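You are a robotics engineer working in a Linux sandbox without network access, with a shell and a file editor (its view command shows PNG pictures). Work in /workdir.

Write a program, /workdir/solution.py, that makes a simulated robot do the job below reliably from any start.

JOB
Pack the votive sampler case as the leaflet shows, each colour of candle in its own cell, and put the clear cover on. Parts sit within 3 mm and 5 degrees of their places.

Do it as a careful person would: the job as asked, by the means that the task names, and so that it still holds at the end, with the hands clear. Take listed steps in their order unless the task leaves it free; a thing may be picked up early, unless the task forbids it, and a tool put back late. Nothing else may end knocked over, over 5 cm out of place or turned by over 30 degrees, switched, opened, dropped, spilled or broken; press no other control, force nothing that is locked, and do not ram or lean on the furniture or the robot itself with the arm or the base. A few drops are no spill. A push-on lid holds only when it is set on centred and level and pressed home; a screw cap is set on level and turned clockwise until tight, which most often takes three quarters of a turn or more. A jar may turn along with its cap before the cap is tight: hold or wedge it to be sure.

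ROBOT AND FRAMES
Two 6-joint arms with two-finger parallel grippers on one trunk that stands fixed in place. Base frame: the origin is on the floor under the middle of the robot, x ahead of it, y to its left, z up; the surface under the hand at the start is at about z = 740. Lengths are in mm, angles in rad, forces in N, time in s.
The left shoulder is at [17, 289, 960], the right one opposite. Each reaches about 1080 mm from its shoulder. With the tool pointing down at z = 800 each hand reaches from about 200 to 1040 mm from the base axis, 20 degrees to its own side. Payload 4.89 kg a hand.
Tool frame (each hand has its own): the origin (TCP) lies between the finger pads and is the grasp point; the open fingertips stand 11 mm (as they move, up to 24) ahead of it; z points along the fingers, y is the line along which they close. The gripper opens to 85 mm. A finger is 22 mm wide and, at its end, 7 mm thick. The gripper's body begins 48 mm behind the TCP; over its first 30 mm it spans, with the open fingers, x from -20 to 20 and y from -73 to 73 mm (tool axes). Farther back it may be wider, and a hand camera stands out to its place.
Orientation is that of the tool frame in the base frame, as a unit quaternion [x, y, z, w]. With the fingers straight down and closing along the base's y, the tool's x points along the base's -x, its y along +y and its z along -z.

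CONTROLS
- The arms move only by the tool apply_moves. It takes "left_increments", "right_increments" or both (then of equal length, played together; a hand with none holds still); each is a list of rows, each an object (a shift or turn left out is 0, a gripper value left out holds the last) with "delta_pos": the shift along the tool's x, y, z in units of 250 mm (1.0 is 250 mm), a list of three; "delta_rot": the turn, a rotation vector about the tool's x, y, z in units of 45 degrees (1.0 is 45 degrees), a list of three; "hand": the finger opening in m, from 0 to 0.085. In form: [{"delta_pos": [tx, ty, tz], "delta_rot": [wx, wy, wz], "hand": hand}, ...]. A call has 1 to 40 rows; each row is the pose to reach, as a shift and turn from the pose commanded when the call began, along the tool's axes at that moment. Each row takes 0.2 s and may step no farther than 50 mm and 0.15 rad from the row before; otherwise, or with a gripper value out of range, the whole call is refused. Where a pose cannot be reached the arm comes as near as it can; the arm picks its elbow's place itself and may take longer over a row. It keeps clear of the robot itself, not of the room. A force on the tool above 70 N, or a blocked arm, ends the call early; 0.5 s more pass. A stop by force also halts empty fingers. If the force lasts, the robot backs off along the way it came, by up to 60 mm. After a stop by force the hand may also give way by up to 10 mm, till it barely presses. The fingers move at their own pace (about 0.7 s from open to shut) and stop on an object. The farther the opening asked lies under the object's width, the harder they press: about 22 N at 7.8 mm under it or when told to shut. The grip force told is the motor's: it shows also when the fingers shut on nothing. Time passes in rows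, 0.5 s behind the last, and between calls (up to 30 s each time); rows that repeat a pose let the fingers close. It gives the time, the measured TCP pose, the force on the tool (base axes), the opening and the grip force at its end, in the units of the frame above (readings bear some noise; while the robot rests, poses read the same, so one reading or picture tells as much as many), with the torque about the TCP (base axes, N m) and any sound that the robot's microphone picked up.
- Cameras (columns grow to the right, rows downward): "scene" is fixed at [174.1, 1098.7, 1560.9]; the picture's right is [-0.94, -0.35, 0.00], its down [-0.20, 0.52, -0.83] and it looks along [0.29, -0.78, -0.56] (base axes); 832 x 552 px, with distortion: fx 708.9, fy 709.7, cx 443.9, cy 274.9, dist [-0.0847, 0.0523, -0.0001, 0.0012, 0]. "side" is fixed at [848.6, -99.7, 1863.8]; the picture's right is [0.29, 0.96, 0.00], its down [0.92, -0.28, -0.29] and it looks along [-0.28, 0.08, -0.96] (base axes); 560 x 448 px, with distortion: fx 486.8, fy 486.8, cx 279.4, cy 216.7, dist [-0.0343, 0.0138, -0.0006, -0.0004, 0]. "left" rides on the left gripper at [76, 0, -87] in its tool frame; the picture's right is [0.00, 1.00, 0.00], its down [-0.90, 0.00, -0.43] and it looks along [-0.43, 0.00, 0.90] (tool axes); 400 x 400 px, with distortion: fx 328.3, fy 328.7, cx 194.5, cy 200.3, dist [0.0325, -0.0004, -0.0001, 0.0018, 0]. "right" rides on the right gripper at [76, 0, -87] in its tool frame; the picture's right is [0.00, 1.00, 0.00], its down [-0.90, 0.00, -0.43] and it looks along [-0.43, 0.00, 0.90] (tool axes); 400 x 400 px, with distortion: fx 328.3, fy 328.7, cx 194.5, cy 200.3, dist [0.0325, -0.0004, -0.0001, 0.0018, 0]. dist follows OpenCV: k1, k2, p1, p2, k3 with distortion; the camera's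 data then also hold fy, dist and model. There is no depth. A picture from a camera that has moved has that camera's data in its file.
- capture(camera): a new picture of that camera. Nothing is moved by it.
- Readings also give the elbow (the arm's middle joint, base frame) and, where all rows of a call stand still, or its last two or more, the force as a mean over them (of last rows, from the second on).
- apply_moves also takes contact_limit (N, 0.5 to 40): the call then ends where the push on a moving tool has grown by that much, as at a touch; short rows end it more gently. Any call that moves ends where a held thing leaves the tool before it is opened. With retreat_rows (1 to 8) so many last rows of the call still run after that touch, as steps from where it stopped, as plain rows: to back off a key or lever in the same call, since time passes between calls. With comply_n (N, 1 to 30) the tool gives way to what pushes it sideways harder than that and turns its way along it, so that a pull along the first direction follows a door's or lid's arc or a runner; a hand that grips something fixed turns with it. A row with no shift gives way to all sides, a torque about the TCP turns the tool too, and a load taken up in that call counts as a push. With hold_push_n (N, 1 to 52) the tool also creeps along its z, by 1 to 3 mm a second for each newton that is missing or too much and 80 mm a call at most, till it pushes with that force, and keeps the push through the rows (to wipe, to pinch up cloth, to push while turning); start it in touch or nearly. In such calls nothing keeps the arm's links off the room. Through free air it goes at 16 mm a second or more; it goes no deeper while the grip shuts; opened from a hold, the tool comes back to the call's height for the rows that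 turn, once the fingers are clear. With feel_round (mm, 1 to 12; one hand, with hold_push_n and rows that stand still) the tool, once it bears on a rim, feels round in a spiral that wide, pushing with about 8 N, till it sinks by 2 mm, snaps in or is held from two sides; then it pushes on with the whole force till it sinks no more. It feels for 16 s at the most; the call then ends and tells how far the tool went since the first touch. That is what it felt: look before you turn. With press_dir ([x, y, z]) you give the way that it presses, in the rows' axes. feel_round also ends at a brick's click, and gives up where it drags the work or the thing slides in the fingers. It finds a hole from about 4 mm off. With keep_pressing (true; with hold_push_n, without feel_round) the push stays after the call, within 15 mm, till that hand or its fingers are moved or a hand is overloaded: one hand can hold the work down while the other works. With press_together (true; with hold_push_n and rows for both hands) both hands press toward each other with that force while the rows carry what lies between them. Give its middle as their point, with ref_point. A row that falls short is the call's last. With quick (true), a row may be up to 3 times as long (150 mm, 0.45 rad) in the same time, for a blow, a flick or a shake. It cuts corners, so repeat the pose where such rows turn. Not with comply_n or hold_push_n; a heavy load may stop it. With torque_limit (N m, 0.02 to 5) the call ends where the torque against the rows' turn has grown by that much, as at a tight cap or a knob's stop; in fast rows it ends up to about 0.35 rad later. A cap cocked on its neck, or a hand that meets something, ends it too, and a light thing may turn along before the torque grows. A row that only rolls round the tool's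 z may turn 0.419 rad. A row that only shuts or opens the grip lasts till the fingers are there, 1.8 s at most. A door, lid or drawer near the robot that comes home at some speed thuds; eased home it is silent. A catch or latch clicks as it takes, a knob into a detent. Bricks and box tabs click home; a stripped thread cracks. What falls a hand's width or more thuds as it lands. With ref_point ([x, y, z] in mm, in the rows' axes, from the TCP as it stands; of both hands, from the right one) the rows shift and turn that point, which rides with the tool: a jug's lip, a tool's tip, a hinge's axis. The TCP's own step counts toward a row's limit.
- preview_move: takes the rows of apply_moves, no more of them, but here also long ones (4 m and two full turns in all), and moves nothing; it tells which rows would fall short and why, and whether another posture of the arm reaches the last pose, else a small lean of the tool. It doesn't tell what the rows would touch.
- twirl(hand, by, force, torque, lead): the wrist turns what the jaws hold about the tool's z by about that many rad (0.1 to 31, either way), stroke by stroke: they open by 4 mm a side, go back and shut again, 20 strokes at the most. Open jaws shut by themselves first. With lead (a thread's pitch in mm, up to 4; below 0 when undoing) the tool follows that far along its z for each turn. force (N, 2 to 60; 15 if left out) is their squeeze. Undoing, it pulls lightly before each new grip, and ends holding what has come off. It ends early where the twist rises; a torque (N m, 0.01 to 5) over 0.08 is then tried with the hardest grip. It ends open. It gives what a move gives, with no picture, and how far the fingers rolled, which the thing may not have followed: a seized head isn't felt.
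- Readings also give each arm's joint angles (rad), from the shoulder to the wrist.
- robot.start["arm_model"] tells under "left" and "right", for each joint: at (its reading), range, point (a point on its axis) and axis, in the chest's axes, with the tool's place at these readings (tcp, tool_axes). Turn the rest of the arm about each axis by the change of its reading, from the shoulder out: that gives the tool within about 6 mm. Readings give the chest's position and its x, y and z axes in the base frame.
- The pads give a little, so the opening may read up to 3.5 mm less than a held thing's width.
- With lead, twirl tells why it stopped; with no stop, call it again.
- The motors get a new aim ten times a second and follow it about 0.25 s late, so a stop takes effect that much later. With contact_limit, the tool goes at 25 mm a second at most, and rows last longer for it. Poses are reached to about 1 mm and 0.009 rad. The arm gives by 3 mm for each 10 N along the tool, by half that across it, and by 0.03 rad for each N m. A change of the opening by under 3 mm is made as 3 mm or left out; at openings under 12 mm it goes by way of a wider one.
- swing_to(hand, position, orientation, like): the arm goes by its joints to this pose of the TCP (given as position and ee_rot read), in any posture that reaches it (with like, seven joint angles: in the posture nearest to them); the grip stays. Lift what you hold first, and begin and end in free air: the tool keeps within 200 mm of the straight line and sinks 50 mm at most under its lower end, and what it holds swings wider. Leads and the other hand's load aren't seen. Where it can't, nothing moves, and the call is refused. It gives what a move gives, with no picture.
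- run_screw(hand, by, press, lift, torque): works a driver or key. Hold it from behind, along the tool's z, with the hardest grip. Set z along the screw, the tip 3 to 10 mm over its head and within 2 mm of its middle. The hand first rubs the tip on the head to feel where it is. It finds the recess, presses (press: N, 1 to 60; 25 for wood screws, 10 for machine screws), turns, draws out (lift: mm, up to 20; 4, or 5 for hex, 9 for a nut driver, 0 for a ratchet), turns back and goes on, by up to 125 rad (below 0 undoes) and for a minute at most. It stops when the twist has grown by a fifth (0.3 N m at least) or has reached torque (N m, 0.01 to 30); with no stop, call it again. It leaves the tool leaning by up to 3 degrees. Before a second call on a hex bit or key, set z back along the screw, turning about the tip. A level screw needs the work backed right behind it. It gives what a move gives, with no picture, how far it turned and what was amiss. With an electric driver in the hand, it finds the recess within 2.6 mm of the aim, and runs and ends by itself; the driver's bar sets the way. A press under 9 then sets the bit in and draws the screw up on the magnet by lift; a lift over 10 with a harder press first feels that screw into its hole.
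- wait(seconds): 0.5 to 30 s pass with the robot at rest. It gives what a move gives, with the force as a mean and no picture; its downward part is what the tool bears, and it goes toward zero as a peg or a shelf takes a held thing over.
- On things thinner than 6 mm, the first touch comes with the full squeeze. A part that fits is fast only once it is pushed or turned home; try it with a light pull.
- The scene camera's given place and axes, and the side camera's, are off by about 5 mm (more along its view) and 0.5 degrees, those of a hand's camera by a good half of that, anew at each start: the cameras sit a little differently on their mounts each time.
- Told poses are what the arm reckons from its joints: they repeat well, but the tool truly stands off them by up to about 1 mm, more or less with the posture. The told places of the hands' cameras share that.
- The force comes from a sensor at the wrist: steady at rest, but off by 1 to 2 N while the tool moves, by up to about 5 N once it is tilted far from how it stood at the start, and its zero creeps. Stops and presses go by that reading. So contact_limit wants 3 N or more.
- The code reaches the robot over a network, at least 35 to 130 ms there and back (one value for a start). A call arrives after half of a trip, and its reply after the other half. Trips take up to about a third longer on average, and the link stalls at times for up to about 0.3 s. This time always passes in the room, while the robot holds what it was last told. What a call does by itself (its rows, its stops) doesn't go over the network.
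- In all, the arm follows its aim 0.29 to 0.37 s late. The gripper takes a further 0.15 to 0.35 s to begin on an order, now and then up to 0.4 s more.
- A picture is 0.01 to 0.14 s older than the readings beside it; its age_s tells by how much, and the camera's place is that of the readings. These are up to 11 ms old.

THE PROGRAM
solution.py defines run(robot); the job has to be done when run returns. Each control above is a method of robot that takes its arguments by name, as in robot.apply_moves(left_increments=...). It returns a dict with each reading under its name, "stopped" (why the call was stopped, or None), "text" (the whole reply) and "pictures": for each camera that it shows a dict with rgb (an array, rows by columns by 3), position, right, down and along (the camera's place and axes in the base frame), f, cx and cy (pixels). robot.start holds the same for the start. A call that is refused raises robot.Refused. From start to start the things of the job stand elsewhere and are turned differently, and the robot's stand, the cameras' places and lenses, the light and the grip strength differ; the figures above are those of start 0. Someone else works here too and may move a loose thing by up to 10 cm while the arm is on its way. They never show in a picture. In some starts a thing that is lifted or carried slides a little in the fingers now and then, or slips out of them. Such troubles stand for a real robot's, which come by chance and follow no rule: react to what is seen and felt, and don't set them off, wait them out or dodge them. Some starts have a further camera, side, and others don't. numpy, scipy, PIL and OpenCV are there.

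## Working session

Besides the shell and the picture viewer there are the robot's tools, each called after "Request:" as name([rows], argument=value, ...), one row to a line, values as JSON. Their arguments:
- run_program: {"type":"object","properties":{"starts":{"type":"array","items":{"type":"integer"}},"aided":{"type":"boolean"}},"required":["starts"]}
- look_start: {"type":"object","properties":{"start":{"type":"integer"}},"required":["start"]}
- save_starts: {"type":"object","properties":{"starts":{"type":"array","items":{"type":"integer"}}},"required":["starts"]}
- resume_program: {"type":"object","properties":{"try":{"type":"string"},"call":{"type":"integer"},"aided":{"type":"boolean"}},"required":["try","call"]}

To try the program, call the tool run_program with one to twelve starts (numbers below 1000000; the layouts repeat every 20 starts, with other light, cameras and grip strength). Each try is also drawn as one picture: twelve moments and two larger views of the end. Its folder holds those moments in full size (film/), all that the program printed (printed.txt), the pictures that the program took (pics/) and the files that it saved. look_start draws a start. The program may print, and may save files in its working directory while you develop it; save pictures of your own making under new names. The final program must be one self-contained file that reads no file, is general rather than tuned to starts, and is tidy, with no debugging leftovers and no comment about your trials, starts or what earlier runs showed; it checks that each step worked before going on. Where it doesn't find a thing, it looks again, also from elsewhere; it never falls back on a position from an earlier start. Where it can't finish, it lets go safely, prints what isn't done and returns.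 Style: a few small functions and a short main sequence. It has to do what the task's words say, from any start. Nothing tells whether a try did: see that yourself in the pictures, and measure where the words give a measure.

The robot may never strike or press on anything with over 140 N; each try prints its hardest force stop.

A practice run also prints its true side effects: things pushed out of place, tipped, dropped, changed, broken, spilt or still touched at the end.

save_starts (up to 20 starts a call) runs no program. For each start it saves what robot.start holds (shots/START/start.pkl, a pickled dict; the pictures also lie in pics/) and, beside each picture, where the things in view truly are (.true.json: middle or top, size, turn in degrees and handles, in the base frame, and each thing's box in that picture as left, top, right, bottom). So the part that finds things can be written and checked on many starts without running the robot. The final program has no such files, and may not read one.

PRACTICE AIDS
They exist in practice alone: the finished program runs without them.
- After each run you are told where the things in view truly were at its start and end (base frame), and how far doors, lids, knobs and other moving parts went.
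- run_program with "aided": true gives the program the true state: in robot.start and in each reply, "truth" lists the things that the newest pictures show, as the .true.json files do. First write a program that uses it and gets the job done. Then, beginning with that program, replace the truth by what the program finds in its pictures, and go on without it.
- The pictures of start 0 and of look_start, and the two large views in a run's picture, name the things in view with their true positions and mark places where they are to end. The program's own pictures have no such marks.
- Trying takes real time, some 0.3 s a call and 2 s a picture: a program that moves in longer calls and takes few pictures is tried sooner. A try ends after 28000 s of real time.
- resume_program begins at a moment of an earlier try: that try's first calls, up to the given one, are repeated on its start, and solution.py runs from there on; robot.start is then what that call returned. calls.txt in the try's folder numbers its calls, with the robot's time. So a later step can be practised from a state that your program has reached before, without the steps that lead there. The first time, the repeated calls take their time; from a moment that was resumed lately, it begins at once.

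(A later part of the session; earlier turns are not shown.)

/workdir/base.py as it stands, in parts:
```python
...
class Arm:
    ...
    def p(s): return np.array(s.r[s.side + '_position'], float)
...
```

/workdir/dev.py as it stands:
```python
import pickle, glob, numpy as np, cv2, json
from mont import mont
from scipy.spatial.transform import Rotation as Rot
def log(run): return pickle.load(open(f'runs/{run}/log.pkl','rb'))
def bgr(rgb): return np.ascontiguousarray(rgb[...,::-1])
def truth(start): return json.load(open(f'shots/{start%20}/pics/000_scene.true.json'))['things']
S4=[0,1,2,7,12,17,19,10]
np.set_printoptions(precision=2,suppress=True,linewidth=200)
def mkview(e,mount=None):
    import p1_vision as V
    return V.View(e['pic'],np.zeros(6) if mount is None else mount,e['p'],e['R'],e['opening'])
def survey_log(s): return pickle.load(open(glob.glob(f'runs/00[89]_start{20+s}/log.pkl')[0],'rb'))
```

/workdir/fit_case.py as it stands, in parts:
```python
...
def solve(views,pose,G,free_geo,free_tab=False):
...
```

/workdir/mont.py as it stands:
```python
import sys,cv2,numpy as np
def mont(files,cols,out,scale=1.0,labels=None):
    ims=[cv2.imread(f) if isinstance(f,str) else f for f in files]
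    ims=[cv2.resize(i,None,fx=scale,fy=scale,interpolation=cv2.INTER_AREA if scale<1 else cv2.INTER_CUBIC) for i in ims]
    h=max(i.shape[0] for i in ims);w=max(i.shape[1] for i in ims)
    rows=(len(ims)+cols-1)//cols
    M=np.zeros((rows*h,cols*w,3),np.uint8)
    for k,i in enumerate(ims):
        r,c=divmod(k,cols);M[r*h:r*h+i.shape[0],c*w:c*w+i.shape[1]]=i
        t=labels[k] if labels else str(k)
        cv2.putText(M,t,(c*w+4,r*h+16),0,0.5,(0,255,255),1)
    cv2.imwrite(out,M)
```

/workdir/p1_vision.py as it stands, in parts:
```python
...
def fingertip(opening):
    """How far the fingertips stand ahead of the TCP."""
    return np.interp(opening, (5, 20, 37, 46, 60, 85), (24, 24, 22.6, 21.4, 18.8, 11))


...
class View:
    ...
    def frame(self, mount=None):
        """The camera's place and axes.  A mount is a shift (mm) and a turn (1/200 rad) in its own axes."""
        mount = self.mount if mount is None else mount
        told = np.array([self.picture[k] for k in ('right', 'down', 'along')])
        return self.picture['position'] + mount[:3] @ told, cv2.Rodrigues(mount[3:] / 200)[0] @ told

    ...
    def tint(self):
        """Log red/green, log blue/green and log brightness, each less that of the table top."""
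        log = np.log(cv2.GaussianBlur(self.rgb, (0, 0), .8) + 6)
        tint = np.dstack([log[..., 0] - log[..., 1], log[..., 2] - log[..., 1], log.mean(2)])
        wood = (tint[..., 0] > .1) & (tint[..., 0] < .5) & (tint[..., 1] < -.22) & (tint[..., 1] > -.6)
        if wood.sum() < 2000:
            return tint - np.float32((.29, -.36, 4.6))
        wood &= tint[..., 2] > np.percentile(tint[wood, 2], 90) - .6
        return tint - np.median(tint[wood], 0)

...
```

```bash
cd /workdir && cat > p1.py <<'EOF'
"""Packs the votive sampler case: dividers, glasses, candles, match jar and clear cover.

Lengths are in mm, angles in rad.  A pose is (x, y, z, yaw, pitch, roll) in the base frame and
places the middle of a thing's underside.  Everything is found with the two hand cameras.
"""
from collections import namedtuple
from functools import cached_property

import cv2
import numpy as np
from scipy import ndimage
from scipy.spatial.transform import Rotation

TABLE = 740.0
UP = np.array([0.0, 0.0, 1.0])


# ---------------------------------------------------------------- geometry

def wrap(angle, period=2 * np.pi):
    return (angle + period / 2) % period - period / 2


def heading(yaw):
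    return np.array([np.cos(yaw), np.sin(yaw), 0.0])


def pose(x, y, z=TABLE, yaw=0.0, pitch=0.0):
    return np.array([x, y, z, yaw, pitch, 0.0])


def axes(at):
    return Rotation.from_euler('ZYX', at[3:6]).as_matrix()


def place(points, at):
    """Points of a thing's own frame, in the base frame."""
    return np.asarray(points, float) @ axes(at).T + at[:3]


def local(points, at):
    return (np.asarray(points, float) - at[:3]) @ axes(at)


def corners(xs, ys, zs):
    return np.array([(x, y, z) for x in xs for y in ys for z in zs], float)


def box(x, y, *zs):
    return corners((-x, x), (-y, y), zs)


def rings(*levels):
    return np.array([heading(a) * r + UP * z for r, z in levels for a in np.arange(36) * np.pi / 18])


def outside(points, half):
    """Level distance of points from a centred disc (half = [radius]) or rectangle; negative within."""
    if len(half) == 1:
        return np.hypot(points[..., 0], points[..., 1]) - half[0]
    return (np.abs(points[..., :2]) - half).max(-1)


def fingertip(opening):
    """How far the fingertips stand ahead of the TCP."""
    return np.interp(opening, (20, 37, 46, 60, 85), (24, 22.6, 21.4, 18.8, 11))


# ---------------------------------------------------------------- the things

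# half, height: the room it takes up; width, depth: how it is gripped; hulls: convex pieces whose outlines
# show in a picture; contrast: the colour in which it exceeds its surroundings, if there is one.
Kind = namedtuple('Kind', 'half height width depth hulls contrast', defaults=[None])
CANDLE = Kind((18.5,), 46, 37, 9.5, [rings((17, 0), (18.5, 46)), rings((18.5, 46))])
TINTS = {'red': (.88, .39, -.38), 'orange': (.35, -.43, -.11), 'yellow': (-.12, -.76, .16), 'green': (-.81, -.24, -.25),
         'blue': (-.72, .90, -.12), 'purple': (.22, 1.1, -.25), 'white': (-.20, .20, .40), 'glass': (-.21, .27, .05)}
KINDS = {
    **{colour: CANDLE for colour in TINTS},
    'glass': Kind((23,), 40, 46, 9.5, [rings((22, 0), (23, 40)), rings((23, 40))]),
    'jar': Kind((20.5,), 64, 41, 31, [rings((20.5, 0), (20.5, 44), (15.5, 64)), rings((15.5, 64))]),
    'long divider': Kind((116, 1.5), 28, 3, 15, [box(116, 1.5, 0, 28)], (.7, .7, 0)),
    'short divider': Kind((57, 1.5), 28, 3, 15, [box(57, 1.5, 0, 28)], (.7, .7, 0)),
    'cover': Kind((127, 68), 69, 14, 19, [box(20, 7, 69, 93.5), box(20, 7, 93.5)]),
    'case': Kind((126.5, 67.5), 34, 0, 0, [np.vstack([box(126.5, 67.5, 0, 5), box(121.5, 62.5, 34)])], (-1, 0, 1)),
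    'rack': Kind((126, 52), 34, 0, 0, [box(126, 52, 0, 6)], (-1, 0, 1)),
}


# ---------------------------------------------------------------- pictures

def sample(image, uv):
    uv = np.asarray(uv, np.float32)
    values = cv2.remap(image, uv.reshape(-1, uv.shape[-2], 2), None, cv2.INTER_LINEAR)
    return values.reshape(uv.shape[:-1] + image.shape[2:])


def ramp(value, low, high):
    return np.clip((value - low) / (high - low), 0, 1).astype(np.float32)


class View:
    """A hand camera's picture.  The mount corrects the camera's told place: a shift (mm) and a turn (1/200 rad)."""

    def __init__(self, picture, mount, tcp, tool, opening):
        self.picture, self.mount = picture, mount
        self.tcp, self.tool, self.opening = tcp, tool, opening
        self.rgb = picture['rgb'].astype(np.float32)
        self.told = np.array([picture[k] for k in ('right', 'down', 'along')])
        self.eye = np.array(picture['position'])

    def project(self, points, mount=None):
        mount = self.mount if mount is None else mount
        turn = cv2.Rodrigues(mount[3:] / 200)[0] @ self.told
        q = (points - (self.eye + mount[:3] @ self.told)) @ turn.T
        x, y = (q[..., k] / np.maximum(q[..., 2], 1) for k in (0, 1))
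        k1, k2, p1, p2, _ = self.picture['dist']
        r = np.minimum(x * x + y * y, 2)
        g = 1 + k1 * r + k2 * r * r
        u = x * g + 2 * p1 * x * y + p2 * r
        v = y * g + 2 * p2 * x * y + p1 * r
        u, v = u + 2 * p2 * x * x, v + 2 * p1 * y * y
        return np.stack([self.picture['cx'] + self.picture['f'] * u, self.picture['cy'] + self.picture['fy'] * v], -1)

    def clear(self, hidden=(), margin=5):
        """1 where the picture shows the room; 0 at its border, on the fingers and on the hidden hulls."""
        gap, tip = self.opening / 2, fingertip(self.opening)
        pad = corners((-11, 11), (gap, gap + 7), (tip - 38, tip))
        link = np.vstack([corners((-8, 8), (gap + 7, gap + 11), (tip - 10,)), corners((-16, 16), (gap + 3, gap + 24), (tip - 50,))])
        knuckle = np.vstack([corners((-10, 10), (gap + 20, gap + 45), (tip - 32,)), corners((-20, 20), (gap + 3, 80), (-48,))])
        fingers = [self.tcp + (part * (1, side, 1)) @ self.tool.T for part in (pad, link, knuckle) for side in (1, -1)]
        mask = np.pad(np.ones(np.subtract(self.rgb.shape[:2], 8), np.float32), 4)
        for points in [*fingers, *hidden]:
            hull = cv2.convexHull(np.clip(self.project(points), -3000, 3000).astype(np.int32))
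            cv2.fillConvexPoly(mask, hull, 0)
            cv2.polylines(mask, [hull], True, 0, margin)
        return mask

    @cached_property
    def tint(self):
        """Log red/green, log blue/green and log brightness, each less that of the table top."""
        log = np.log(cv2.GaussianBlur(self.rgb, (0, 0), .8) + 6)
        tint = np.dstack([log[..., 0] - log[..., 1], log[..., 2] - log[..., 1], log.mean(2)])
        wood = (tint[..., 0] > .1) & (tint[..., 0] < .5) & (tint[..., 1] < -.22) & (tint[..., 1] > -.6)
        if wood.sum() < 2000:
            return tint - np.float32((.29, -.36, 4.6))
        wood &= tint[..., 2] > np.percentile(tint[wood, 2], 90) - .6
        return tint - np.median(tint[wood], 0)

    def likeness(self, name):
        """How much each pixel looks like that thing, from 0 to 1."""
        red, blue, light = np.moveaxis(self.tint, 2, 0)
        if name == 'table':
            return ramp(np.hypot(red, blue), .26, .18) * ramp(light, -.9, -.7)
        if name == 'case':
            return ramp(light, -.25, -.6) * ramp(red, -.3, -.15)
        if name == 'rack':
            return ramp(light, -.1, -.4) * ramp(blue - red, .6, .9)
        if name == 'cover':
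            return ramp(light - cv2.blur(light, (61, 61)), -.1, -.3) * ramp(red, -.15, -.05) * ramp(red, .6, .4)
        if name == 'jar':
            detail = np.abs(light - cv2.GaussianBlur(light, (0, 0), 2))
            return ramp(cv2.GaussianBlur(detail, (0, 0), 2), .012, .035) * ramp(np.hypot(red, blue), .65, .45)
        want = np.float32(TINTS[name])
        size = np.hypot(*want[:2])
        along = (red * want[0] + blue * want[1]) / size ** 2
        across = np.abs(red * want[1] - blue * want[0]) / size
        darkest = .15 if name == 'white' else want[2] - .4
        return (ramp(along, .3, .7) * ramp(along, 2.4, 1.8) * ramp(across, .12 + .25 * size, .06 + .12 * size)
                * ramp(light, darkest - .2, darkest))


# ---------------------------------------------------------------- finding things roughly

STEP = 3.0
GRID = np.dstack(np.meshgrid(np.arange(220, 1250, STEP), np.arange(-820, 700, STEP), [0.0]))


def plan_view(views, name, *heights):
    """How much the views agree that a place has the thing's look at all these heights: -0.5 to 0.5, 0 if unseen."""
    total, weights = 0, 1e-3
    for view in views:
        like, clear = view.likeness(name), view.clear(margin=11)
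        layers = [view.project(GRID + UP * (TABLE + h)) for h in heights]
        steep = (view.eye[2] - TABLE) / np.linalg.norm(GRID + UP * TABLE - view.eye, axis=2)
        weight = np.min([sample(clear, uv) for uv in layers], 0) * steep ** 4
        total = total + weight * (np.min([sample(like, uv) for uv in layers], 0) - .5)
        weights = weights + weight
    return (total / weights).astype(np.float32)


def spot(views, name, allowed=1):
    """Likely poses of a thing that stands on the table, as (score, pose), best first."""
    kind = KINDS[name]
    half, heights = {'case': ((121.5, 62.5), (5, 34)), 'rack': (kind.half, (5,)), 'cover': ((20, 7), (71, 92)),
                     'jar': (kind.half, (10, 40))}.get(name, (kind.half, (3, kind.height - 3)))
    seen, band = plan_view(views, name, *heights), min(14, half[-1] * .6 + 3)
    span = np.arange(-int((sum(half) + band) / STEP), int((sum(half) + band) / STEP) + 1) * STEP
    patch = np.dstack(np.meshgrid(span, span, [0.0]))
    yaws = np.arange(0, np.pi, .06) if len(half) == 2 else [0.0]
    scores = []
    for yaw in yaws:
        gap = outside(local(patch, pose(0, 0, 0, yaw)), half)
        inner, outer = (gap < 0) & (gap > -band), (gap > 1.5) & (gap < band)
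        scores.append(cv2.filter2D(seen, -1, inner / inner.sum() - outer / outer.sum(), borderType=cv2.BORDER_CONSTANT))
    best, turn = np.max(scores, 0) * allowed, np.take(yaws, np.argmax(scores, 0))
    peaks = (best == ndimage.maximum_filter(best, int(2.6 * half[0] / STEP))) & (best > .15)
    found = [(score, pose(x, y, TABLE, yaw)) for score, (x, y, _), yaw in zip(best[peaks], GRID[peaks], turn[peaks])]
    return sorted(found, key=lambda f: -f[0])


# ---------------------------------------------------------------- measuring things by their outlines

def outline(view, kind, at, mount):
    """Points along the thing's outlines (own frame), with their pixels and outward normals in the picture."""
    points, ahead = [], []
    spacing = np.linalg.norm(view.eye - at[:3]) / 60
    for hull in kind.hulls:
        ring = hull[cv2.convexHull(view.project(place(hull, at), mount).astype(np.float32), returnPoints=False)[:, 0]]
        for a, b in zip(ring, np.roll(ring, -1, 0)):
            n = max(2, int(np.linalg.norm(b - a) / spacing))
            along = (np.arange(n)[:, None] + 1) / (n + 1)
            points.append(a + (b - a) * along)
            ahead.append(a + (b - a) * (along + .05 / n))
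    points = np.vstack(points)
    uv = view.project(place(points, at), mount)
    tangent = view.project(place(np.vstack(ahead), at), mount) - uv
    return points, uv, tangent[:, ::-1] * (1, -1) / (np.linalg.norm(tangent, axis=1)[:, None] + 1e-9)


def edges(view, uv, normals, reach, contrast):
    """For each pixel, how far along its normal the best edge lies, and how strong that is."""
    offsets = np.arange(-reach - 3, reach + 3.1, .5)
    line = uv[:, None] + offsets[:, None] * normals[:, None]
    profile = np.mean([sample(view.rgb, line + k * normals[:, None, ::-1] * (1, -1)) for k in (-1, 0, 1)], 0)
    fall = -2 * ndimage.gaussian_filter1d(profile, 1.6, axis=1, order=1)
    strength = np.linalg.norm(fall, axis=2) if contrast is None else fall @ contrast
    peak = (strength == ndimage.maximum_filter1d(strength, 3, axis=1)) & (np.abs(offsets) <= reach)
    best = np.clip((strength * peak * np.exp(-(offsets / reach) ** 2)).argmax(1), 1, len(offsets) - 2)
    a, b, c = (strength[np.arange(len(uv)), best + k] for k in (-1, 0, 1))
    return offsets[best] + .25 * np.clip((a - c) / np.minimum(a - 2 * b + c, -1e-6), -2, 2), b


def fit(views, name, guess, slack, reaches=(10, 5, 3, 2), hidden=(), mount_slack=np.zeros(6)):
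    """Fits a pose to the edges in the views of one camera; slack says how far each figure may stray from the guess.

    Returns the pose, the share of the outline that lies on edges, and the camera's mount.
    """
    kind, start = KINDS[name], np.r_[guess, views[0].mount]
    scale = np.r_[slack, mount_slack]
    steps, state = np.diag(scale)[scale > 0], start.copy()
    masks = [view.clear(hidden) for view in views]
    for reach in reaches:
        matches, shown = [], 1
        for view, mask in zip(views, masks):
            points, uv, normals = outline(view, kind, state[:6], state[6:])
            offset, strength = edges(view, uv, normals, reach, kind.contrast)
            target = uv + offset[:, None] * normals
            free = (sample(mask, uv) > .99) & (sample(mask, target) > .99)
            good = free & (strength > 2) & (np.abs(offset) <= reach + .5)
            matches.append((view, points[good], target[good], normals[good]))
            shown += free.sum()

        def misses(x):
            return np.concatenate([((v.project(place(p, x[:6]), x[6:]) - t) * n).sum(1) for v, p, t, n in matches])

        for _ in range(4):
            miss = misses(state)
            slope = np.array([(misses(state + step * 1e-3) - miss) * 1e3 for step in steps])
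            weight = 1 / (1 + (miss / (.25 * reach)) ** 2) / (.25 * reach) ** 2
            strayed = (state - start)[scale > 0] / scale[scale > 0]
            state = state - np.linalg.solve((slope * weight) @ slope.T + np.eye(len(steps)), (slope * weight) @ miss + strayed) @ steps
    return state[:6], (np.abs(misses(state)) < 1).sum() / max(shown, 30), state[6:]
EOF
cat > dev2.py <<'EOF'
from dev import *
import p1
from p1 import *
def mkview(e,mount=None): return View(e['pic'],np.zeros(6) if mount is None else mount,e['p'],e['R'],e['opening'])
def draw(v,items=(),scale=1,mask=True):
    im=bgr(v.picture['rgb']).copy()
    if mask:
        m=v.clear()<.5; im[m]=im[m]*.7+(40,0,0)
    im=cv2.resize(im,None,fx=scale,fy=scale,interpolation=cv2.INTER_CUBIC)
    for name,at in items:
        _,uv,n=outline(v,KINDS[name],at,v.mount)
        for q in (uv+.5)*scale-.5:
            if 0<=q[0]<im.shape[1]-1 and 0<=q[1]<im.shape[0]-1: im[int(round(q[1])),int(round(q[0]))]=(0,255,0)
    return im
EOF
cat > t_cal.py <<'EOF'
from dev2 import *
import time
M={}
for s in range(20):
    l=survey_log(s); T=truth(s)[0]; t0=time.time()
    sv=[mkview(e) for e in l if e['tag']=='survey']
    f=spot(sv,'case'); at=f[0][1]; o='%d %.2f/%.2f'%(s,f[0][0],f[1][0] if len(f)>1 else 0)
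    def err(at): return np.r_[at[:2]-T['centre'][:2],np.degrees(wrap(at[3]-np.radians(T['yaw']),np.pi))]
    print(o,err(at),'%.1f'%(time.time()-t0),end=' ')
    for side in('left','right'):
        vs=[mkview(e) for e in l if e['side']==side]
        a,q,m=fit(vs,'case',at,(10,10,0,.1,0,0),(14,8,5,3,2,2),mount_slack=(3,3,3,1.2,1.2,1.2)); M[s,side]=m; M[s,'case']=a
        print('|',err(a),'%.2f'%q,np.round(m,1),end=' ')
    print('%.1f'%(time.time()-t0))
pickle.dump(M,open('mounts.pkl','wb'))
EOF
OMP_NUM_THREADS=1 python3 t_cal.py
```

```text
0 0.52/0.18 [ 4.   -1.   -0.62] 0.5 | [-0.04 -1.14 -0.12] 0.90 [-1.2  3.8 -2.8  0.4 -0.2 -1. ] | [ 0.43 -0.13 -0.01] 0.88 [-1.9  1.6 -3.8 -0.2 -0.6  0.3] 0.8
1 0.46/0.20 [  7.   -11.    -0.11] 0.5 | [ 0.19 -0.24 -0.52] 0.74 [ 0.3  0.4 -3.1  0.2 -0.3  0.9] | [ 1.04 -0.9  -0.57] 0.87 [ 3.3 -2.4  2.  -0.1  0.3 -1. ] 0.7
2 0.47/0.21 [-10.    -5.     3.33] 0.5 | [ 0.41  0.02 -0.48] 0.76 [ 0.4  2.7  2.1  1.4 -0.4 -0.8] | [ 0.02 -0.42 -0.28] 0.79 [ 1.1 -1.8  4.6  1.8  0.1  1. ] 0.7
3 0.50/0.20 [ 0.   -5.   -0.62] 0.5 | [ 0.08  0.01 -0.01] 0.91 [-1.4  1.  -0.7  0.9 -0.5  0.6] | [0.02 0.11 0.04] 0.87 [ 1.6 -1.9 -0.7 -0.  -0.6  0. ] 0.8
4 0.38/0.21 [ -7.   -14.    -0.62] 0.5 | [ 0.74 -0.15 -0.19] 0.85 [-3.7  2.5 -3.  -0.9  0.4 -1.3] | [ 0.91 -0.67  0.15] 0.87 [ 3.2  1.5 -0.5 -0.4  0.4 -0.7] 0.7
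5 0.39/0.21 [ 2.   -5.    2.82] 0.5 | [-0.34 -0.28 -0.12] 0.89 [-0.4  2.4 -1.1  0.6 -0.6  0.1] | [ 0.48 -0.31  0.16] 0.86 [-2.3 -0.9  2.   0.5 -1.   0. ] 0.7
6 0.46/0.20 [2.   4.   2.82] 0.5 | [ 0.23 -0.59 -0.05] 0.89 [-2.8 -0.8  1.4 -1.2 -1.2  0.2] | [ 0.11 -0.57  0.24] 0.86 [ 3.2 -3.9 -2.5  0.4 -0.1 -0.6] 0.8
7 0.54/0.19 [-6.   -4.    1.38] 0.5 | [ 0.02 -0.57  0.31] 0.87 [ 1.5  0.3  4.1  0.9 -0.1 -0.2] | [-0.32  0.08  0.5 ] 0.88 [ 0.2  0.3 -5.3  0.3  0.1  1.5] 0.8
8 0.47/0.19 [ 5.   -1.    1.82] 0.5 | [ 0.43 -0.07  0.08] 0.92 [ 2.3  0.8 -4.7  0.4  0.4  0.2] | [ 0.38 -0.25  0.41] 0.82 [-0.6 -4.7  5.3 -0.4 -0.5  1.4] 0.7
9 0.47/0.21 [-5.   -8.    0.75] 0.5 | [ 0.4  -0.88 -0.19] 0.82 [-1.2  3.3  1.   1.3  0.1  0. ] | [ 0.47 -0.33 -0.17] 0.83 [ 0.3 -2.6  1.8  0.2 -0.9 -0.4] 0.8
10 0.50/0.19 [-7.   -3.   -0.74] 0.5 | [ 0.22 -0.01 -0.01] 0.86 [-3.3  1.1 -3.6  1.5 -0.7 -0.5] | [ 0.4   0.22 -0.04] 0.93 [ 0.5 -1.3 -0.2  0.5 -0.1 -0.4] 0.7
11 0.48/0.21 [-16.    -6.    -1.56] 0.5 | [-0.28 -1.79 -0.62] 0.81 [ 1.6  1.4 -4.3  1.8 -0.5 -0.5] | [-0.23 -1.41 -0.54] 0.74 [-1.1  0.9  7.4  1.2 -0.4  0.1] 0.7
12 0.48/0.19 [-7.   -4.    0.26] 0.5 | [-0.57 -0.35 -0.55] 0.84 [ 2.1  0.2 -2.4  1.4  0.6 -0.4] | [-0.09 -0.71 -0.29] 0.92 [ 0.5 -2.5 -2.6  0.7  0.4  0.2] 0.8
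13 0.58/0.25 [-2.   -2.   -0.81] 0.5 | [0.16 0.08 0.04] 0.93 [ 0.6 -0.9 -4.8  0.9 -0.2 -0.4] | [-0.39 -0.72  0.  ] 0.78 [-1.5 -1.7  0.3 -0.1  0.3 -0.8] 0.8
14 0.50/0.20 [ -6. -10.   3.] 0.5 | [ 0.8   0.12 -0.25] 0.77 [-2.1  1.4 -6.4  1.2 -1.4 -1.3] | [-2.78 -2.6  -0.23] 0.66 [ 4.1 -4.1 -1.2  0.4  1.9  0.6] 0.7
15 0.40/0.21 [-9.   -5.   -2.18] 0.5 | [-0.31  0.38 -0.37] 0.91 [-0.6 -1.3  3.8  1.  -0.3 -1.3] | [-0.28  0.16 -0.13] 0.88 [ 1.3  3.8 -4.1 -0.5 -0.5 -0.2] 0.8
16 0.49/0.20 [-6. -9.  1.] 0.5 | [-0.43 -0.41 -0.47] 0.77 [-2.3  1.7 -5.  -0.9  0.2 -1.1] | [-0.4  -1.42 -0.56] 0.81 [-2.4  0.7  0.2  0.9 -0.4  0.2] 0.7
17 0.50/0.20 [ -7. -12.  -1.] 0.5 | [ 0.47 -0.85  0.08] 0.78 [-1.8  0.2 -5.1  0.6 -1.3 -0.8] | [ 1.43 -1.1   0.02] 0.77 [ 0.1  1.6 -2.8  0.9 -0.8 -0.4] 0.7
18 0.45/0.22 [-7.   -5.   -0.62] 0.5 | [-1.43 -0.06 -0.05] 0.92 [-3.3  2.3 -2.8  0.8 -0.2  0.3] | [-0.94  0.47  0.15] 0.86 [-1.6  0.5 -4.4  0.9 -0.6  0.5] 0.8
19 0.47/0.20 [-6. -5.  7.] 0.5 | [-0.04 -0.34 -0.  ] 0.75 [-0.9 -1.  -0.1  0.5  1.1 -0.1] | [ 0.07 -0.34  0.06] 0.86 [ 0.3  0.2  2.4  1.5 -0.2  1.3] 0.7
```

```bash
cd /workdir && cat > t_show.py <<'EOF'
from dev2 import *
ims=[]
for s,side in((14,'right'),(11,'right'),(1,'left')):
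    l=survey_log(s); at=spot([mkview(e) for e in l if e['tag']=='survey'],'case')[0][1]
    vs=[mkview(e) for e in l if e['side']==side]
    a,q,m=fit(vs,'case',at,(10,10,0,.1,0,0),(14,8,5,3,2,2),mount_slack=(3,3,3,1.2,1.2,1.2))
    for v in vs[5:]:
        v.mount=m; ims.append(draw(v,[('case',a)]))
mont(ims,4,'v/a.png')
EOF
OMP_NUM_THREADS=1 python3 t_show.py
```

```text
(no output)
```

View /workdir/v/a.png

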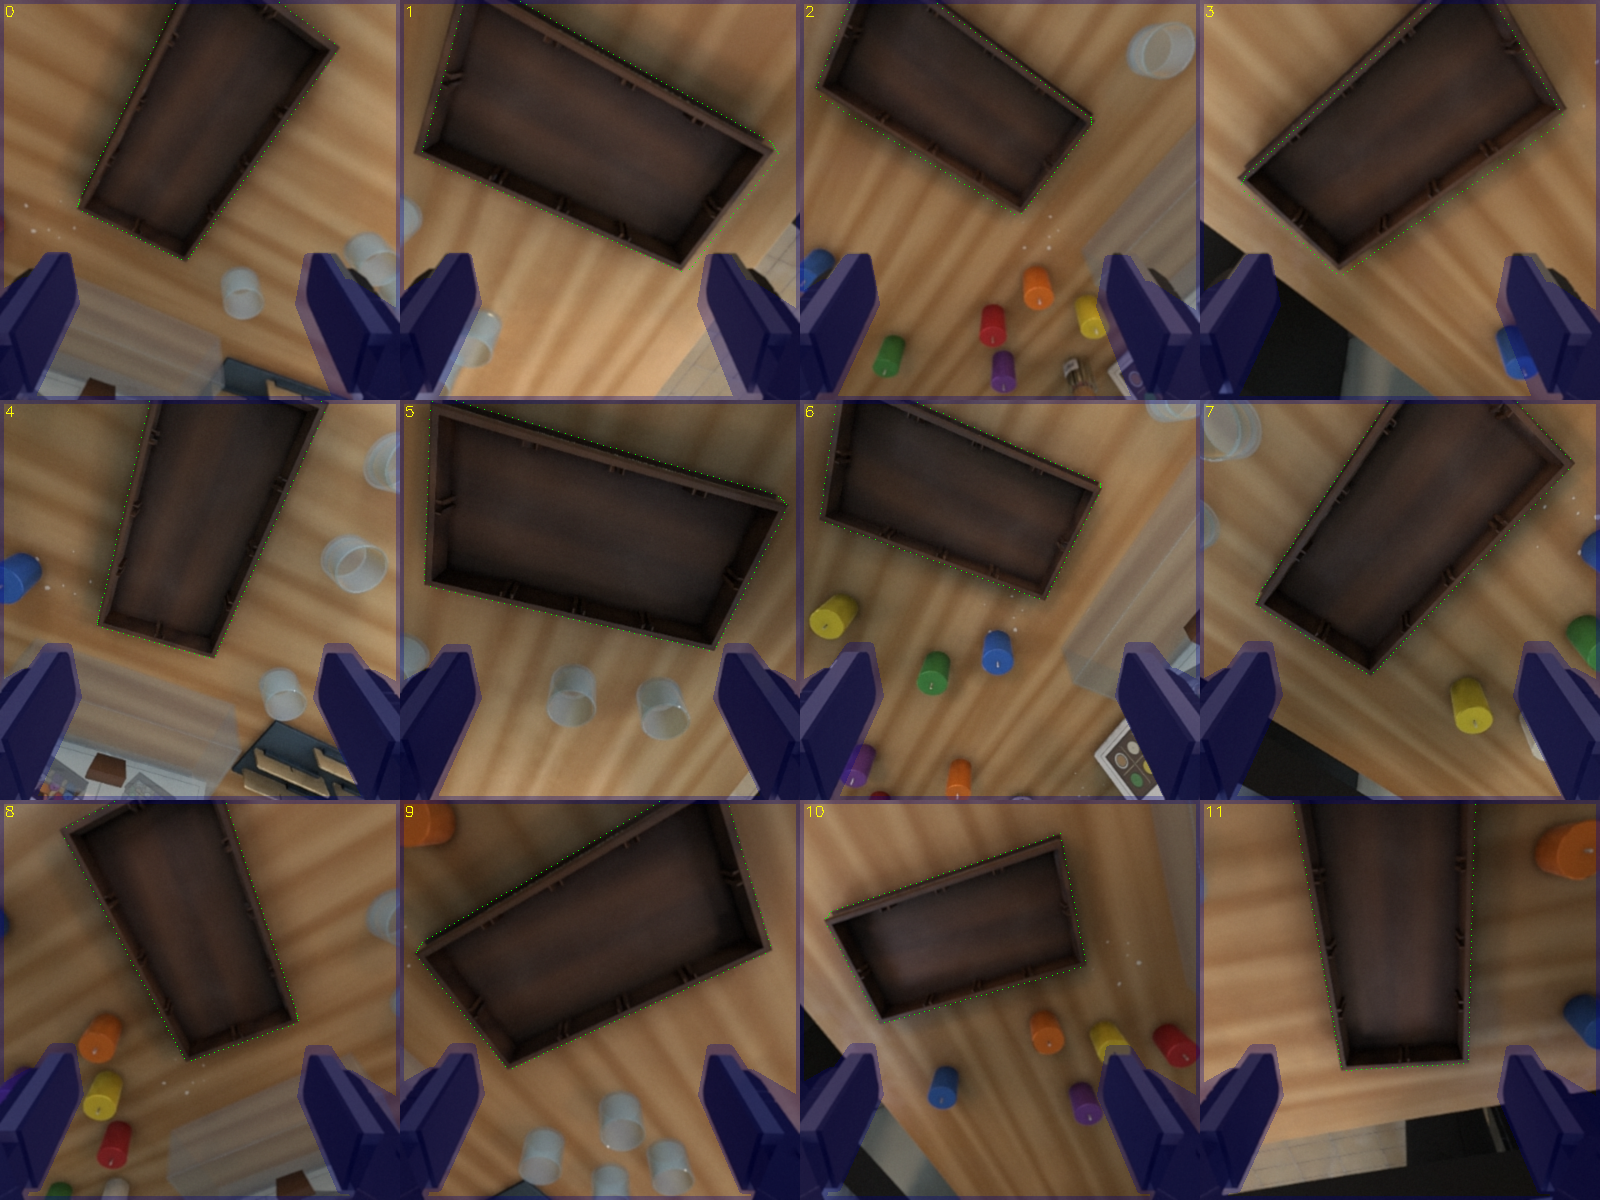

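```bash
cd /workdir && cat > t_prof.py <<'EOF'
from dev2 import *
M=pickle.load(open('mounts.pkl','rb'))
for s,side in((3,'right'),(13,'left'),(8,'left')):
    l=survey_log(s); at=M[s,'case']
    for e in [e for e in l if e['side']==side and e['tag']=='case'][1:2]:
        v=mkview(e,M[s,side]); p,uv,n=outline(v,KINDS['case'],at,v.mount); ok=sample(v.clear(margin=20),uv)>.99
        for nm,sel in(('+y',p[:,1]>62),('-y',p[:,1]<-62),('+x',p[:,0]>121),('-x',p[:,0]<-121)):
            k=ok&sel
            if k.sum()<8: continue
            t=np.arange(-12,13,1.5); pr=np.median(sample(v.rgb,uv[k][:,None]+t[:,None]*n[k][:,None]),0)
            print(s,nm,'z',np.median(p[k,2])); print('  R',pr[:,0].astype(int)); print('  G',pr[:,1].astype(int)); print('  B',pr[:,2].astype(int))
EOF
OMP_NUM_THREADS=1 python3 t_prof.py
```

```text
3 +y z 34.0
  R [ 22  24  26  28  45  67  78  78  79  83  85  87  91  95  98 102 105]
  G [15 17 18 19 31 51 58 57 57 60 62 64 68 73 76 80 83]
  B [12 13 13 14 25 44 49 46 44 43 42 44 48 52 55 59 60]
3 -y z 5.0
  R [41 47 52 57 60 61 56 51 65 74 77 82 86 87 90 90 90]
  G [30 37 39 44 47 47 42 37 48 56 58 61 64 65 67 67 66]
  B [26 33 35 39 41 41 35 28 35 38 38 42 44 45 45 45 45]
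3 +x z 34.0
  R [ 24  24  26  28  27  46  76  85 113 134 139 141 143 145 147 148 149]
  G [ 16  15  16  18  18  33  58  65  88 105 108 110 112 113 115 115 118]
  B [ 9 10 11 12 11 27 51 52 66 78 76 78 79 79 80 80 82]
13 +y z 34.0
  R [ 19  22  24  25  30  64  82  84  87 116 129 131 133 135 137 138 138]
  G [ 10  12  14  13  16  45  59  58  58  81  93  93  95  97  99 100 100]
  B [ 7  8  9  8  9 37 50 48 44 61 66 66 67 69 70 71 72]
13 -y z 5.0
  R [55 57 56 57 55 50 39 42 59 63 68 72 75 78 81 82 82]
  G [41 42 41 42 39 35 27 31 46 49 53 55 59 61 62 64 65]
  B [37 37 36 36 33 29 21 22 34 35 38 39 42 43 45 46 47]
13 +x z 34.0
  R [ 27  28  30  32  32  49  64  72 103 123 125 126 130 132 135 136 137]
  G [15 16 17 19 18 31 47 49 74 86 88 89 92 93 96 96 98]
  B [10 11 12 13 12 25 41 38 55 59 57 59 61 62 65 66 67]
13 -x z 34.0
  R [ 38  44  66  71  70  70  69  68  79  89  91  95 100 102 104 106 107]
  G [27 31 48 53 52 51 49 48 57 64 65 69 73 74 77 78 79]
  B [23 27 43 47 46 46 45 42 45 49 47 51 54 55 56 58 58]
8 +y z 5.0
  R [38 58 67 69 69 66 56 57 80 89 90 91 93 94 95 95 96]
  G [30 48 53 54 54 51 43 44 65 71 71 72 73 75 75 75 75]
  B [27 43 48 47 47 45 38 37 53 55 54 55 56 56 56 56 56]
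8 -y z 34.0
  R [29 30 29 30 36 45 49 48 53 62 65 68 71 74 78 81 85]
  G [22 23 23 24 28 37 41 39 42 48 50 53 56 58 61 64 67]
  B [19 19 20 20 25 33 37 35 32 34 33 35 37 39 41 44 46]
8 +x z 34.0
  R [ 18  18  19  20  22  45  67  74 102 120 123 125 127 128 130 131 132]
  G [ 12  12  14  13  14  34  54  59  83  97 100 101 103 105 106 107 109]
  B [ 8  9 10 11 10 30 47 49 65 73 73 73 76 76 78 79 80]
8 -x z 34.0
  R [32 33 35 41 41 41 40 40 41 47 50 52 55 57 58 60 61]
  G [26 27 29 34 34 33 32 31 33 39 42 44 46 48 50 51 52]
  B [24 24 25 29 30 29 27 25 24 28 29 30 32 33 35 35 36]
```

```bash
cd /workdir && python3 - <<'EOF'
s=open('p1.py').read()
a=s.index("# half, height: the room"); b=s.index("# ---------------------------------------------------------------- pictures")
s=s[:a]+'''# half, height: the room it takes up; width, depth: how it is gripped; outlines: convex pieces that show in a picture,
# the whole first, each with the mix of View.channels in which it exceeds its surroundings (None: any edge will do).
Kind = namedtuple('Kind', 'half height width depth outlines')
DARK, PALE, BLUISH = (-.6, -.6, -.3, 0), (.7, .7, 0, 0), (-.5, 0, .5, 1)
CANDLE = Kind((18.5,), 46, 37, 9.5, [(rings((17, 0), (18.5, 46)), None), (rings((18.5, 46)), None)])
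TINTS = {'red': (.88, .39, -.38), 'orange': (.35, -.43, -.11), 'yellow': (-.12, -.76, .16), 'green': (-.81, -.24, -.25),
         'blue': (-.72, .90, -.12), 'purple': (.22, 1.1, -.25), 'white': (-.20, .20, .40), 'glass': (-.21, .27, .05)}
KINDS = {
    **{colour: CANDLE for colour in TINTS},
    'glass': Kind((23,), 40, 46, 9.5, [(rings((22, 0), (23, 40)), None), (rings((23, 40)), None)]),
    'jar': Kind((20.5,), 64, 41, 31, [(rings((20.5, 0), (20.5, 44), (15.5, 64)), None), (rings((15.5, 64)), None)]),
    'long divider': Kind((116, 1.5), 28, 3, 15, [(box(116, 1.5, 0, 28), PALE)]),
    'short divider': Kind((57, 1.5), 28, 3, 15, [(box(57, 1.5, 0, 28), PALE)]),
    'cover': Kind((127, 68), 69, 14, 19, [(box(20, 7, 69, 93.5), DARK), (box(20, 7, 93.5), None)]),
    'case': Kind((126.5, 67.5), 34, 0, 0, [(np.vstack([box(126.5, 67.5, 0, 5), box(121.5, 62.5, 34)]), BLUISH),
                                           (box(116.5, 57.5, 34), DARK)]),
    'rack': Kind((126, 52), 34, 0, 0, [(box(126, 52, 0, 6), BLUISH)]),
}


'''+s[b:]
s=s.replace('''    def likeness(self, name):''','''    @cached_property
    def channels(self):
        """Red, green, blue, and a blueness that shadows leave alone."""
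        return np.dstack([self.rgb, 100 * self.tint[..., 1]])

    def likeness(self, name):''')
a=s.index("def outline(")
s=s[:a]+'''def outline(view, hull, state):
    """Points along a hull's outline (own frame), with their pixels and outward normals in the picture."""
    def pixels(points):
        return view.project(place(points, state[:6]), state[6:])

    ring = hull[cv2.convexHull(pixels(hull).astype(np.float32), returnPoints=False)[:, 0]]
    sides = np.roll(ring, -1, 0) - ring
    counts = np.maximum(2, 60 * np.linalg.norm(sides, axis=1) / np.linalg.norm(view.eye - state[:3])).astype(int)
    along = np.concatenate([(np.arange(n) + 1) / (n + 1) for n in counts])[:, None]
    sides = np.repeat(sides, counts, 0)
    points = np.repeat(ring, counts, 0) + along * sides
    tangent = pixels(points + sides * 1e-3) - pixels(points)
    return points, pixels(points), tangent[:, ::-1] * (1, -1) / (np.linalg.norm(tangent, axis=1)[:, None] + 1e-9)


def edges(view, uv, normals, reach, contrast):
    """For each pixel, the best edge along its normal, and whether there is one."""
    offsets = np.arange(-reach - 3, reach + 3.1, .5)
    line = uv[:, None] + offsets[:, None] * normals[:, None]
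    profile = np.mean([sample(view.channels, line + k * normals[:, None, ::-1] * (1, -1)) for k in (-1, 0, 1)], 0)
    fall = -2 * ndimage.gaussian_filter1d(profile, 1.6, axis=1, order=1)
    strength = np.linalg.norm(fall[..., :3], axis=2) if contrast is None else fall @ contrast
    peaks = strength * (strength == ndimage.maximum_filter1d(strength, 3, axis=1)) * (np.abs(offsets) <= reach)
    best = np.clip((peaks * np.exp(-(offsets / reach) ** 2)).argmax(1), 1, len(offsets) - 2)
    rows = np.arange(len(uv))
    a, b, c = (strength[rows, best + k] for k in (-1, 0, 1))
    offset = offsets[best] + .25 * np.clip((a - c) / np.minimum(a - 2 * b + c, -1e-6), -2, 2)
    return uv + offset[:, None] * normals, peaks[rows, best] > 2


def fit(views, name, guess, slack, reaches=(10, 6, 4, 2.5, 2), hidden=(), mount_slack=np.zeros(6)):
    """Fits a pose to the edges in the views of one camera; slack says how far each figure may stray from the guess.

    Returns the pose, the share of the outline that lies on edges, and the camera's mount.
    """
    start, scale = np.r_[guess, views[0].mount], np.r_[slack, mount_slack]
    steps, state = np.diag(scale)[scale > 0], start.copy()
    masks = [view.clear(hidden) for view in views]
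    for reach in reaches:
        matches, shown = [], 0
        for view, mask in zip(views, masks):
            for hull, contrast in KINDS[name].outlines[:1 if reach > 3 else None]:
                points, uv, normals = outline(view, hull, state)
                target, found = edges(view, uv, normals, reach, contrast)
                free = sample(mask, uv) > .99
                found &= free & (sample(mask, target) > .99)
                matches.append((view, points[found], target[found], normals[found]))
                shown += free.sum()

        def misses(x):
            return np.concatenate([((v.project(place(p, x[:6]), x[6:]) - t) * n).sum(1) for v, p, t, n in matches])

        for _ in range(4):
            miss = misses(state)
            slope = np.array([(misses(state + step * 1e-3) - miss) * 1e3 for step in steps])
            weighted = slope / (miss ** 2 + (.25 * reach) ** 2)
            strayed = (state - start)[scale > 0] / scale[scale > 0]
            state = state - np.linalg.solve(weighted @ slope.T + np.eye(len(steps)), weighted @ miss + strayed) @ steps
    return state[:6], (np.abs(misses(state)) < 1).sum() / max(shown, 40), state[6:]
'''
s=s.replace("return ramp(light, -.25, -.6) * ramp(red, -.3, -.15)","return ramp(light, -.25, -.6) * ramp(red, -.3, -.15) * ramp(blue, .06, .14)")
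open('p1.py','w').write(s)
s=open('dev2.py').read()
s=s.replace("""        _,uv,n=outline(v,KINDS[name],at,v.mount)
""","""        uv=np.vstack([outline(v,h,np.r_[at,v.mount])[1] for h,c in KINDS[name].outlines])
""")
open('dev2.py','w').write(s)
EOF
OMP_NUM_THREADS=1 python3 t_cal.py
```

```text
0 0.67/0.18 [-5.   -1.   -0.62] 0.5 | [-0.1  -1.04 -0.11] 0.86 [-1.6  3.9 -3.1  0.3 -0.5 -1. ] | [ 0.12 -0.08 -0.06] 0.87 [-1.1  1.8 -4.9 -0.2 -0.1  0.4] 1.1
1 0.57/0.20 [-2.   -2.   -0.11] 0.5 | [ 0.03 -0.26 -0.48] 0.87 [-0.1  0.4 -3.5  0.2 -0.7  1. ] | [ 0.7  -0.81 -0.51] 0.87 [ 3.  -2.2  1.8 -0.2  0.2 -1.1] 1.0
2 0.72/0.21 [-7.   -2.   -0.11] 0.5 | [ 0.3   0.06 -0.42] 0.88 [ 0.6  2.9  1.6  1.3 -0.4 -0.6] | [-0.14 -0.25 -0.34] 0.82 [-0.3 -1.5  4.2  1.7 -0.6  0.5] 1.0
3 0.67/0.20 [-3.   -2.   -0.62] 0.5 | [-0.06 -0.02  0.06] 0.89 [-1.8  1.3 -1.1  0.8 -0.8  0.8] | [-0.31  0.3  -0.04] 0.87 [ 2.1 -1.7 -1.5 -0.1 -0.3  0. ] 1.0
4 0.62/0.21 [-1.    1.   -0.62] 0.5 | [ 0.6  -0.21  0.05] 0.83 [-4.   2.4 -3.8 -0.8 -0.1 -0.4] | [ 0.53 -0.5   0.05] 0.86 [ 4.1  1.3 -1.1 -0.2  1.  -0.8] 1.0
5 0.64/0.21 [-7.   -2.   -0.62] 0.5 | [-0.45 -0.28  0.02] 0.86 [-0.5  3.  -1.6  0.3 -0.8  0.6] | [-0.01 -0.17  0.06] 0.88 [-1.6 -0.7  1.   0.4 -0.6  0.1] 1.0
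6 0.62/0.21 [ 2.   -5.   -0.62] 0.5 | [ 0.1  -0.51  0.1 ] 0.85 [-3.  -0.4  1.1 -1.5 -1.4  0.7] | [-0.21 -0.25 -0.03] 0.85 [ 2.8 -2.6 -2.9 -0.5 -0.2 -1.4] 1.0
7 0.69/0.20 [-6.   -4.    1.38] 0.5 | [-0.14 -0.4   0.39] 0.84 [ 0.6  0.1  3.5  1.1 -0.7  0. ] | [-0.62  0.19  0.37] 0.89 [ 0.6  1.3 -5.9 -0.3  0.4  1.2] 1.0
8 0.65/0.19 [ 2.   -1.    1.82] 0.5 | [ 0.32 -0.12  0.17] 0.91 [ 2.5  1.  -5.1  0.3  0.4  0.5] | [ 0.05 -0.16  0.14] 0.82 [-0.1 -5.   4.8 -0.2 -0.   0.6] 1.0
9 0.57/0.20 [-2.   -5.    0.75] 0.5 | [ 0.19 -0.85 -0.23] 0.85 [-1.9  3.2  0.2  1.3 -0.3 -0.2] | [ 0.3  -0.44 -0.18] 0.85 [ 0.4 -2.3  1.7  0.1 -0.8 -0.5] 1.0
10 0.71/0.19 [-4.    0.   -0.74] 0.5 | [0.09 0.03 0.18] 0.84 [-3.9  1.3 -4.   1.4 -1.2 -0.1] | [0.05 0.31 0.02] 0.89 [ 0.9 -1.3 -0.7  0.6  0.  -0.1] 1.1
11 0.70/0.19 [-10.    -3.    -1.56] 0.5 | [-0.46 -1.82 -0.51] 0.77 [ 1.4  1.1 -4.9  2.  -0.7 -0.1] | [-0.49 -1.53 -0.55] 0.81 [-0.4  0.3  7.1  1.6 -0.   0.2] 1.0
12 0.61/0.19 [-4.   -1.    0.26] 0.5 | [-0.76 -0.43 -0.39] 0.85 [ 1.6  0.1 -2.9  1.5  0.1 -0. ] | [-0.45 -0.52 -0.42] 0.87 [ 0.8 -2.5 -3.   0.8  0.6 -0.3] 1.0
13 0.70/0.18 [-2.   -2.   -0.81] 0.5 | [-0.25  0.19  0.02] 0.77 [ 0.3 -0.7 -6.   0.8 -0.4 -0.3] | [-0.63 -0.7  -0.05] 0.80 [-1.  -1.   0.2 -0.5  0.5 -1. ] 1.0
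14 0.66/0.20 [-3.   -1.   -1.67] 0.5 | [ 0.49  0.17 -0.25] 0.86 [-2.3  2.1 -7.1  0.8 -1.6 -1.3] | [ 0.23  0.21 -0.27] 0.84 [ 1.7  0.7 -0.  -0.4 -0.1 -0.1] 1.0
15 0.63/0.21 [-3.   -2.    1.26] 0.5 | [-0.45  0.37 -0.18] 0.88 [-0.4 -0.7  3.5  0.7 -0.3 -0.7] | [-0.51  0.32 -0.26] 0.90 [ 1.7  3.5 -4.9 -0.3 -0.1 -0.5] 1.0
16 0.64/0.20 [-6.  0.  1.] 0.5 | [-0.62 -0.45 -0.48] 0.92 [-2.3  1.3 -5.5 -0.7  0.1 -1.1] | [-0.7  -1.26 -0.52] 0.84 [-2.   1.6 -0.2  0.4 -0.2  0.3] 1.0
17 0.70/0.20 [-7. -6. -1.] 0.5 | [ 0.22 -0.75  0.06] 0.87 [-2.1  0.6 -5.6  0.4 -1.6 -0.9] | [ 1.19 -1.06 -0.02] 0.85 [ 0.6  1.1 -3.3  1.2 -0.4 -0.5] 1.0
18 0.67/0.21 [-7.   -2.   -0.62] 0.5 | [-1.49 -0.06  0.22] 0.86 [-3.8  3.3 -3.   0.3 -0.7  1.2] | [-1.23  0.55 -0.03] 0.86 [-0.8  1.5 -5.   0.2  0.   0.2] 1.0
19 0.67/0.21 [-6.    4.   -1.11] 0.5 | [-0.23 -0.26  0.05] 0.83 [-1.7 -0.5 -0.4  0.2  0.5 -0.1] | [-0.2  -0.16  0.04] 0.84 [-0.1  0.9  2.1  1.1 -0.4  1.1] 1.0
```

```bash
cd /workdir && python3 - <<'EOF'
s=open('p1.py').read()
s=s.replace("""        if name == 'case':""","""        if name == 'leaflet':
            return ramp(light, -.2, .1) * ramp(blue - red, .42, .52)
        if name == 'case':""")
open('p1.py','w').write(s)
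EOF
cat >> dev2.py <<'EOF'
def svs(s):
    M=pickle.load(open('mounts.pkl','rb'))
    return [mkview(e,M[s,e['side']]) for e in survey_log(s) if e['tag']=='survey']
def topim(m): return cv2.cvtColor(np.clip((m.T[::-1,::-1]+.5)*255,0,255).astype(np.uint8),cv2.COLOR_GRAY2BGR)
EOF
cat > t_room.py <<'EOF'
from dev2 import *
ims=[]
for s in (0,4,6,9,13,18):
    vs=svs(s)
    ims+=[topim(plan_view(vs,n,*h)) for n,h in(('table',(0,)),('leaflet',(5,)),('cover',(71,92)),('jar',(10,40)))]
mont(ims,4,'v/a.png',.9)
EOF
OMP_NUM_THREADS=1 python3 t_room.py
```

```text
(no output)
```

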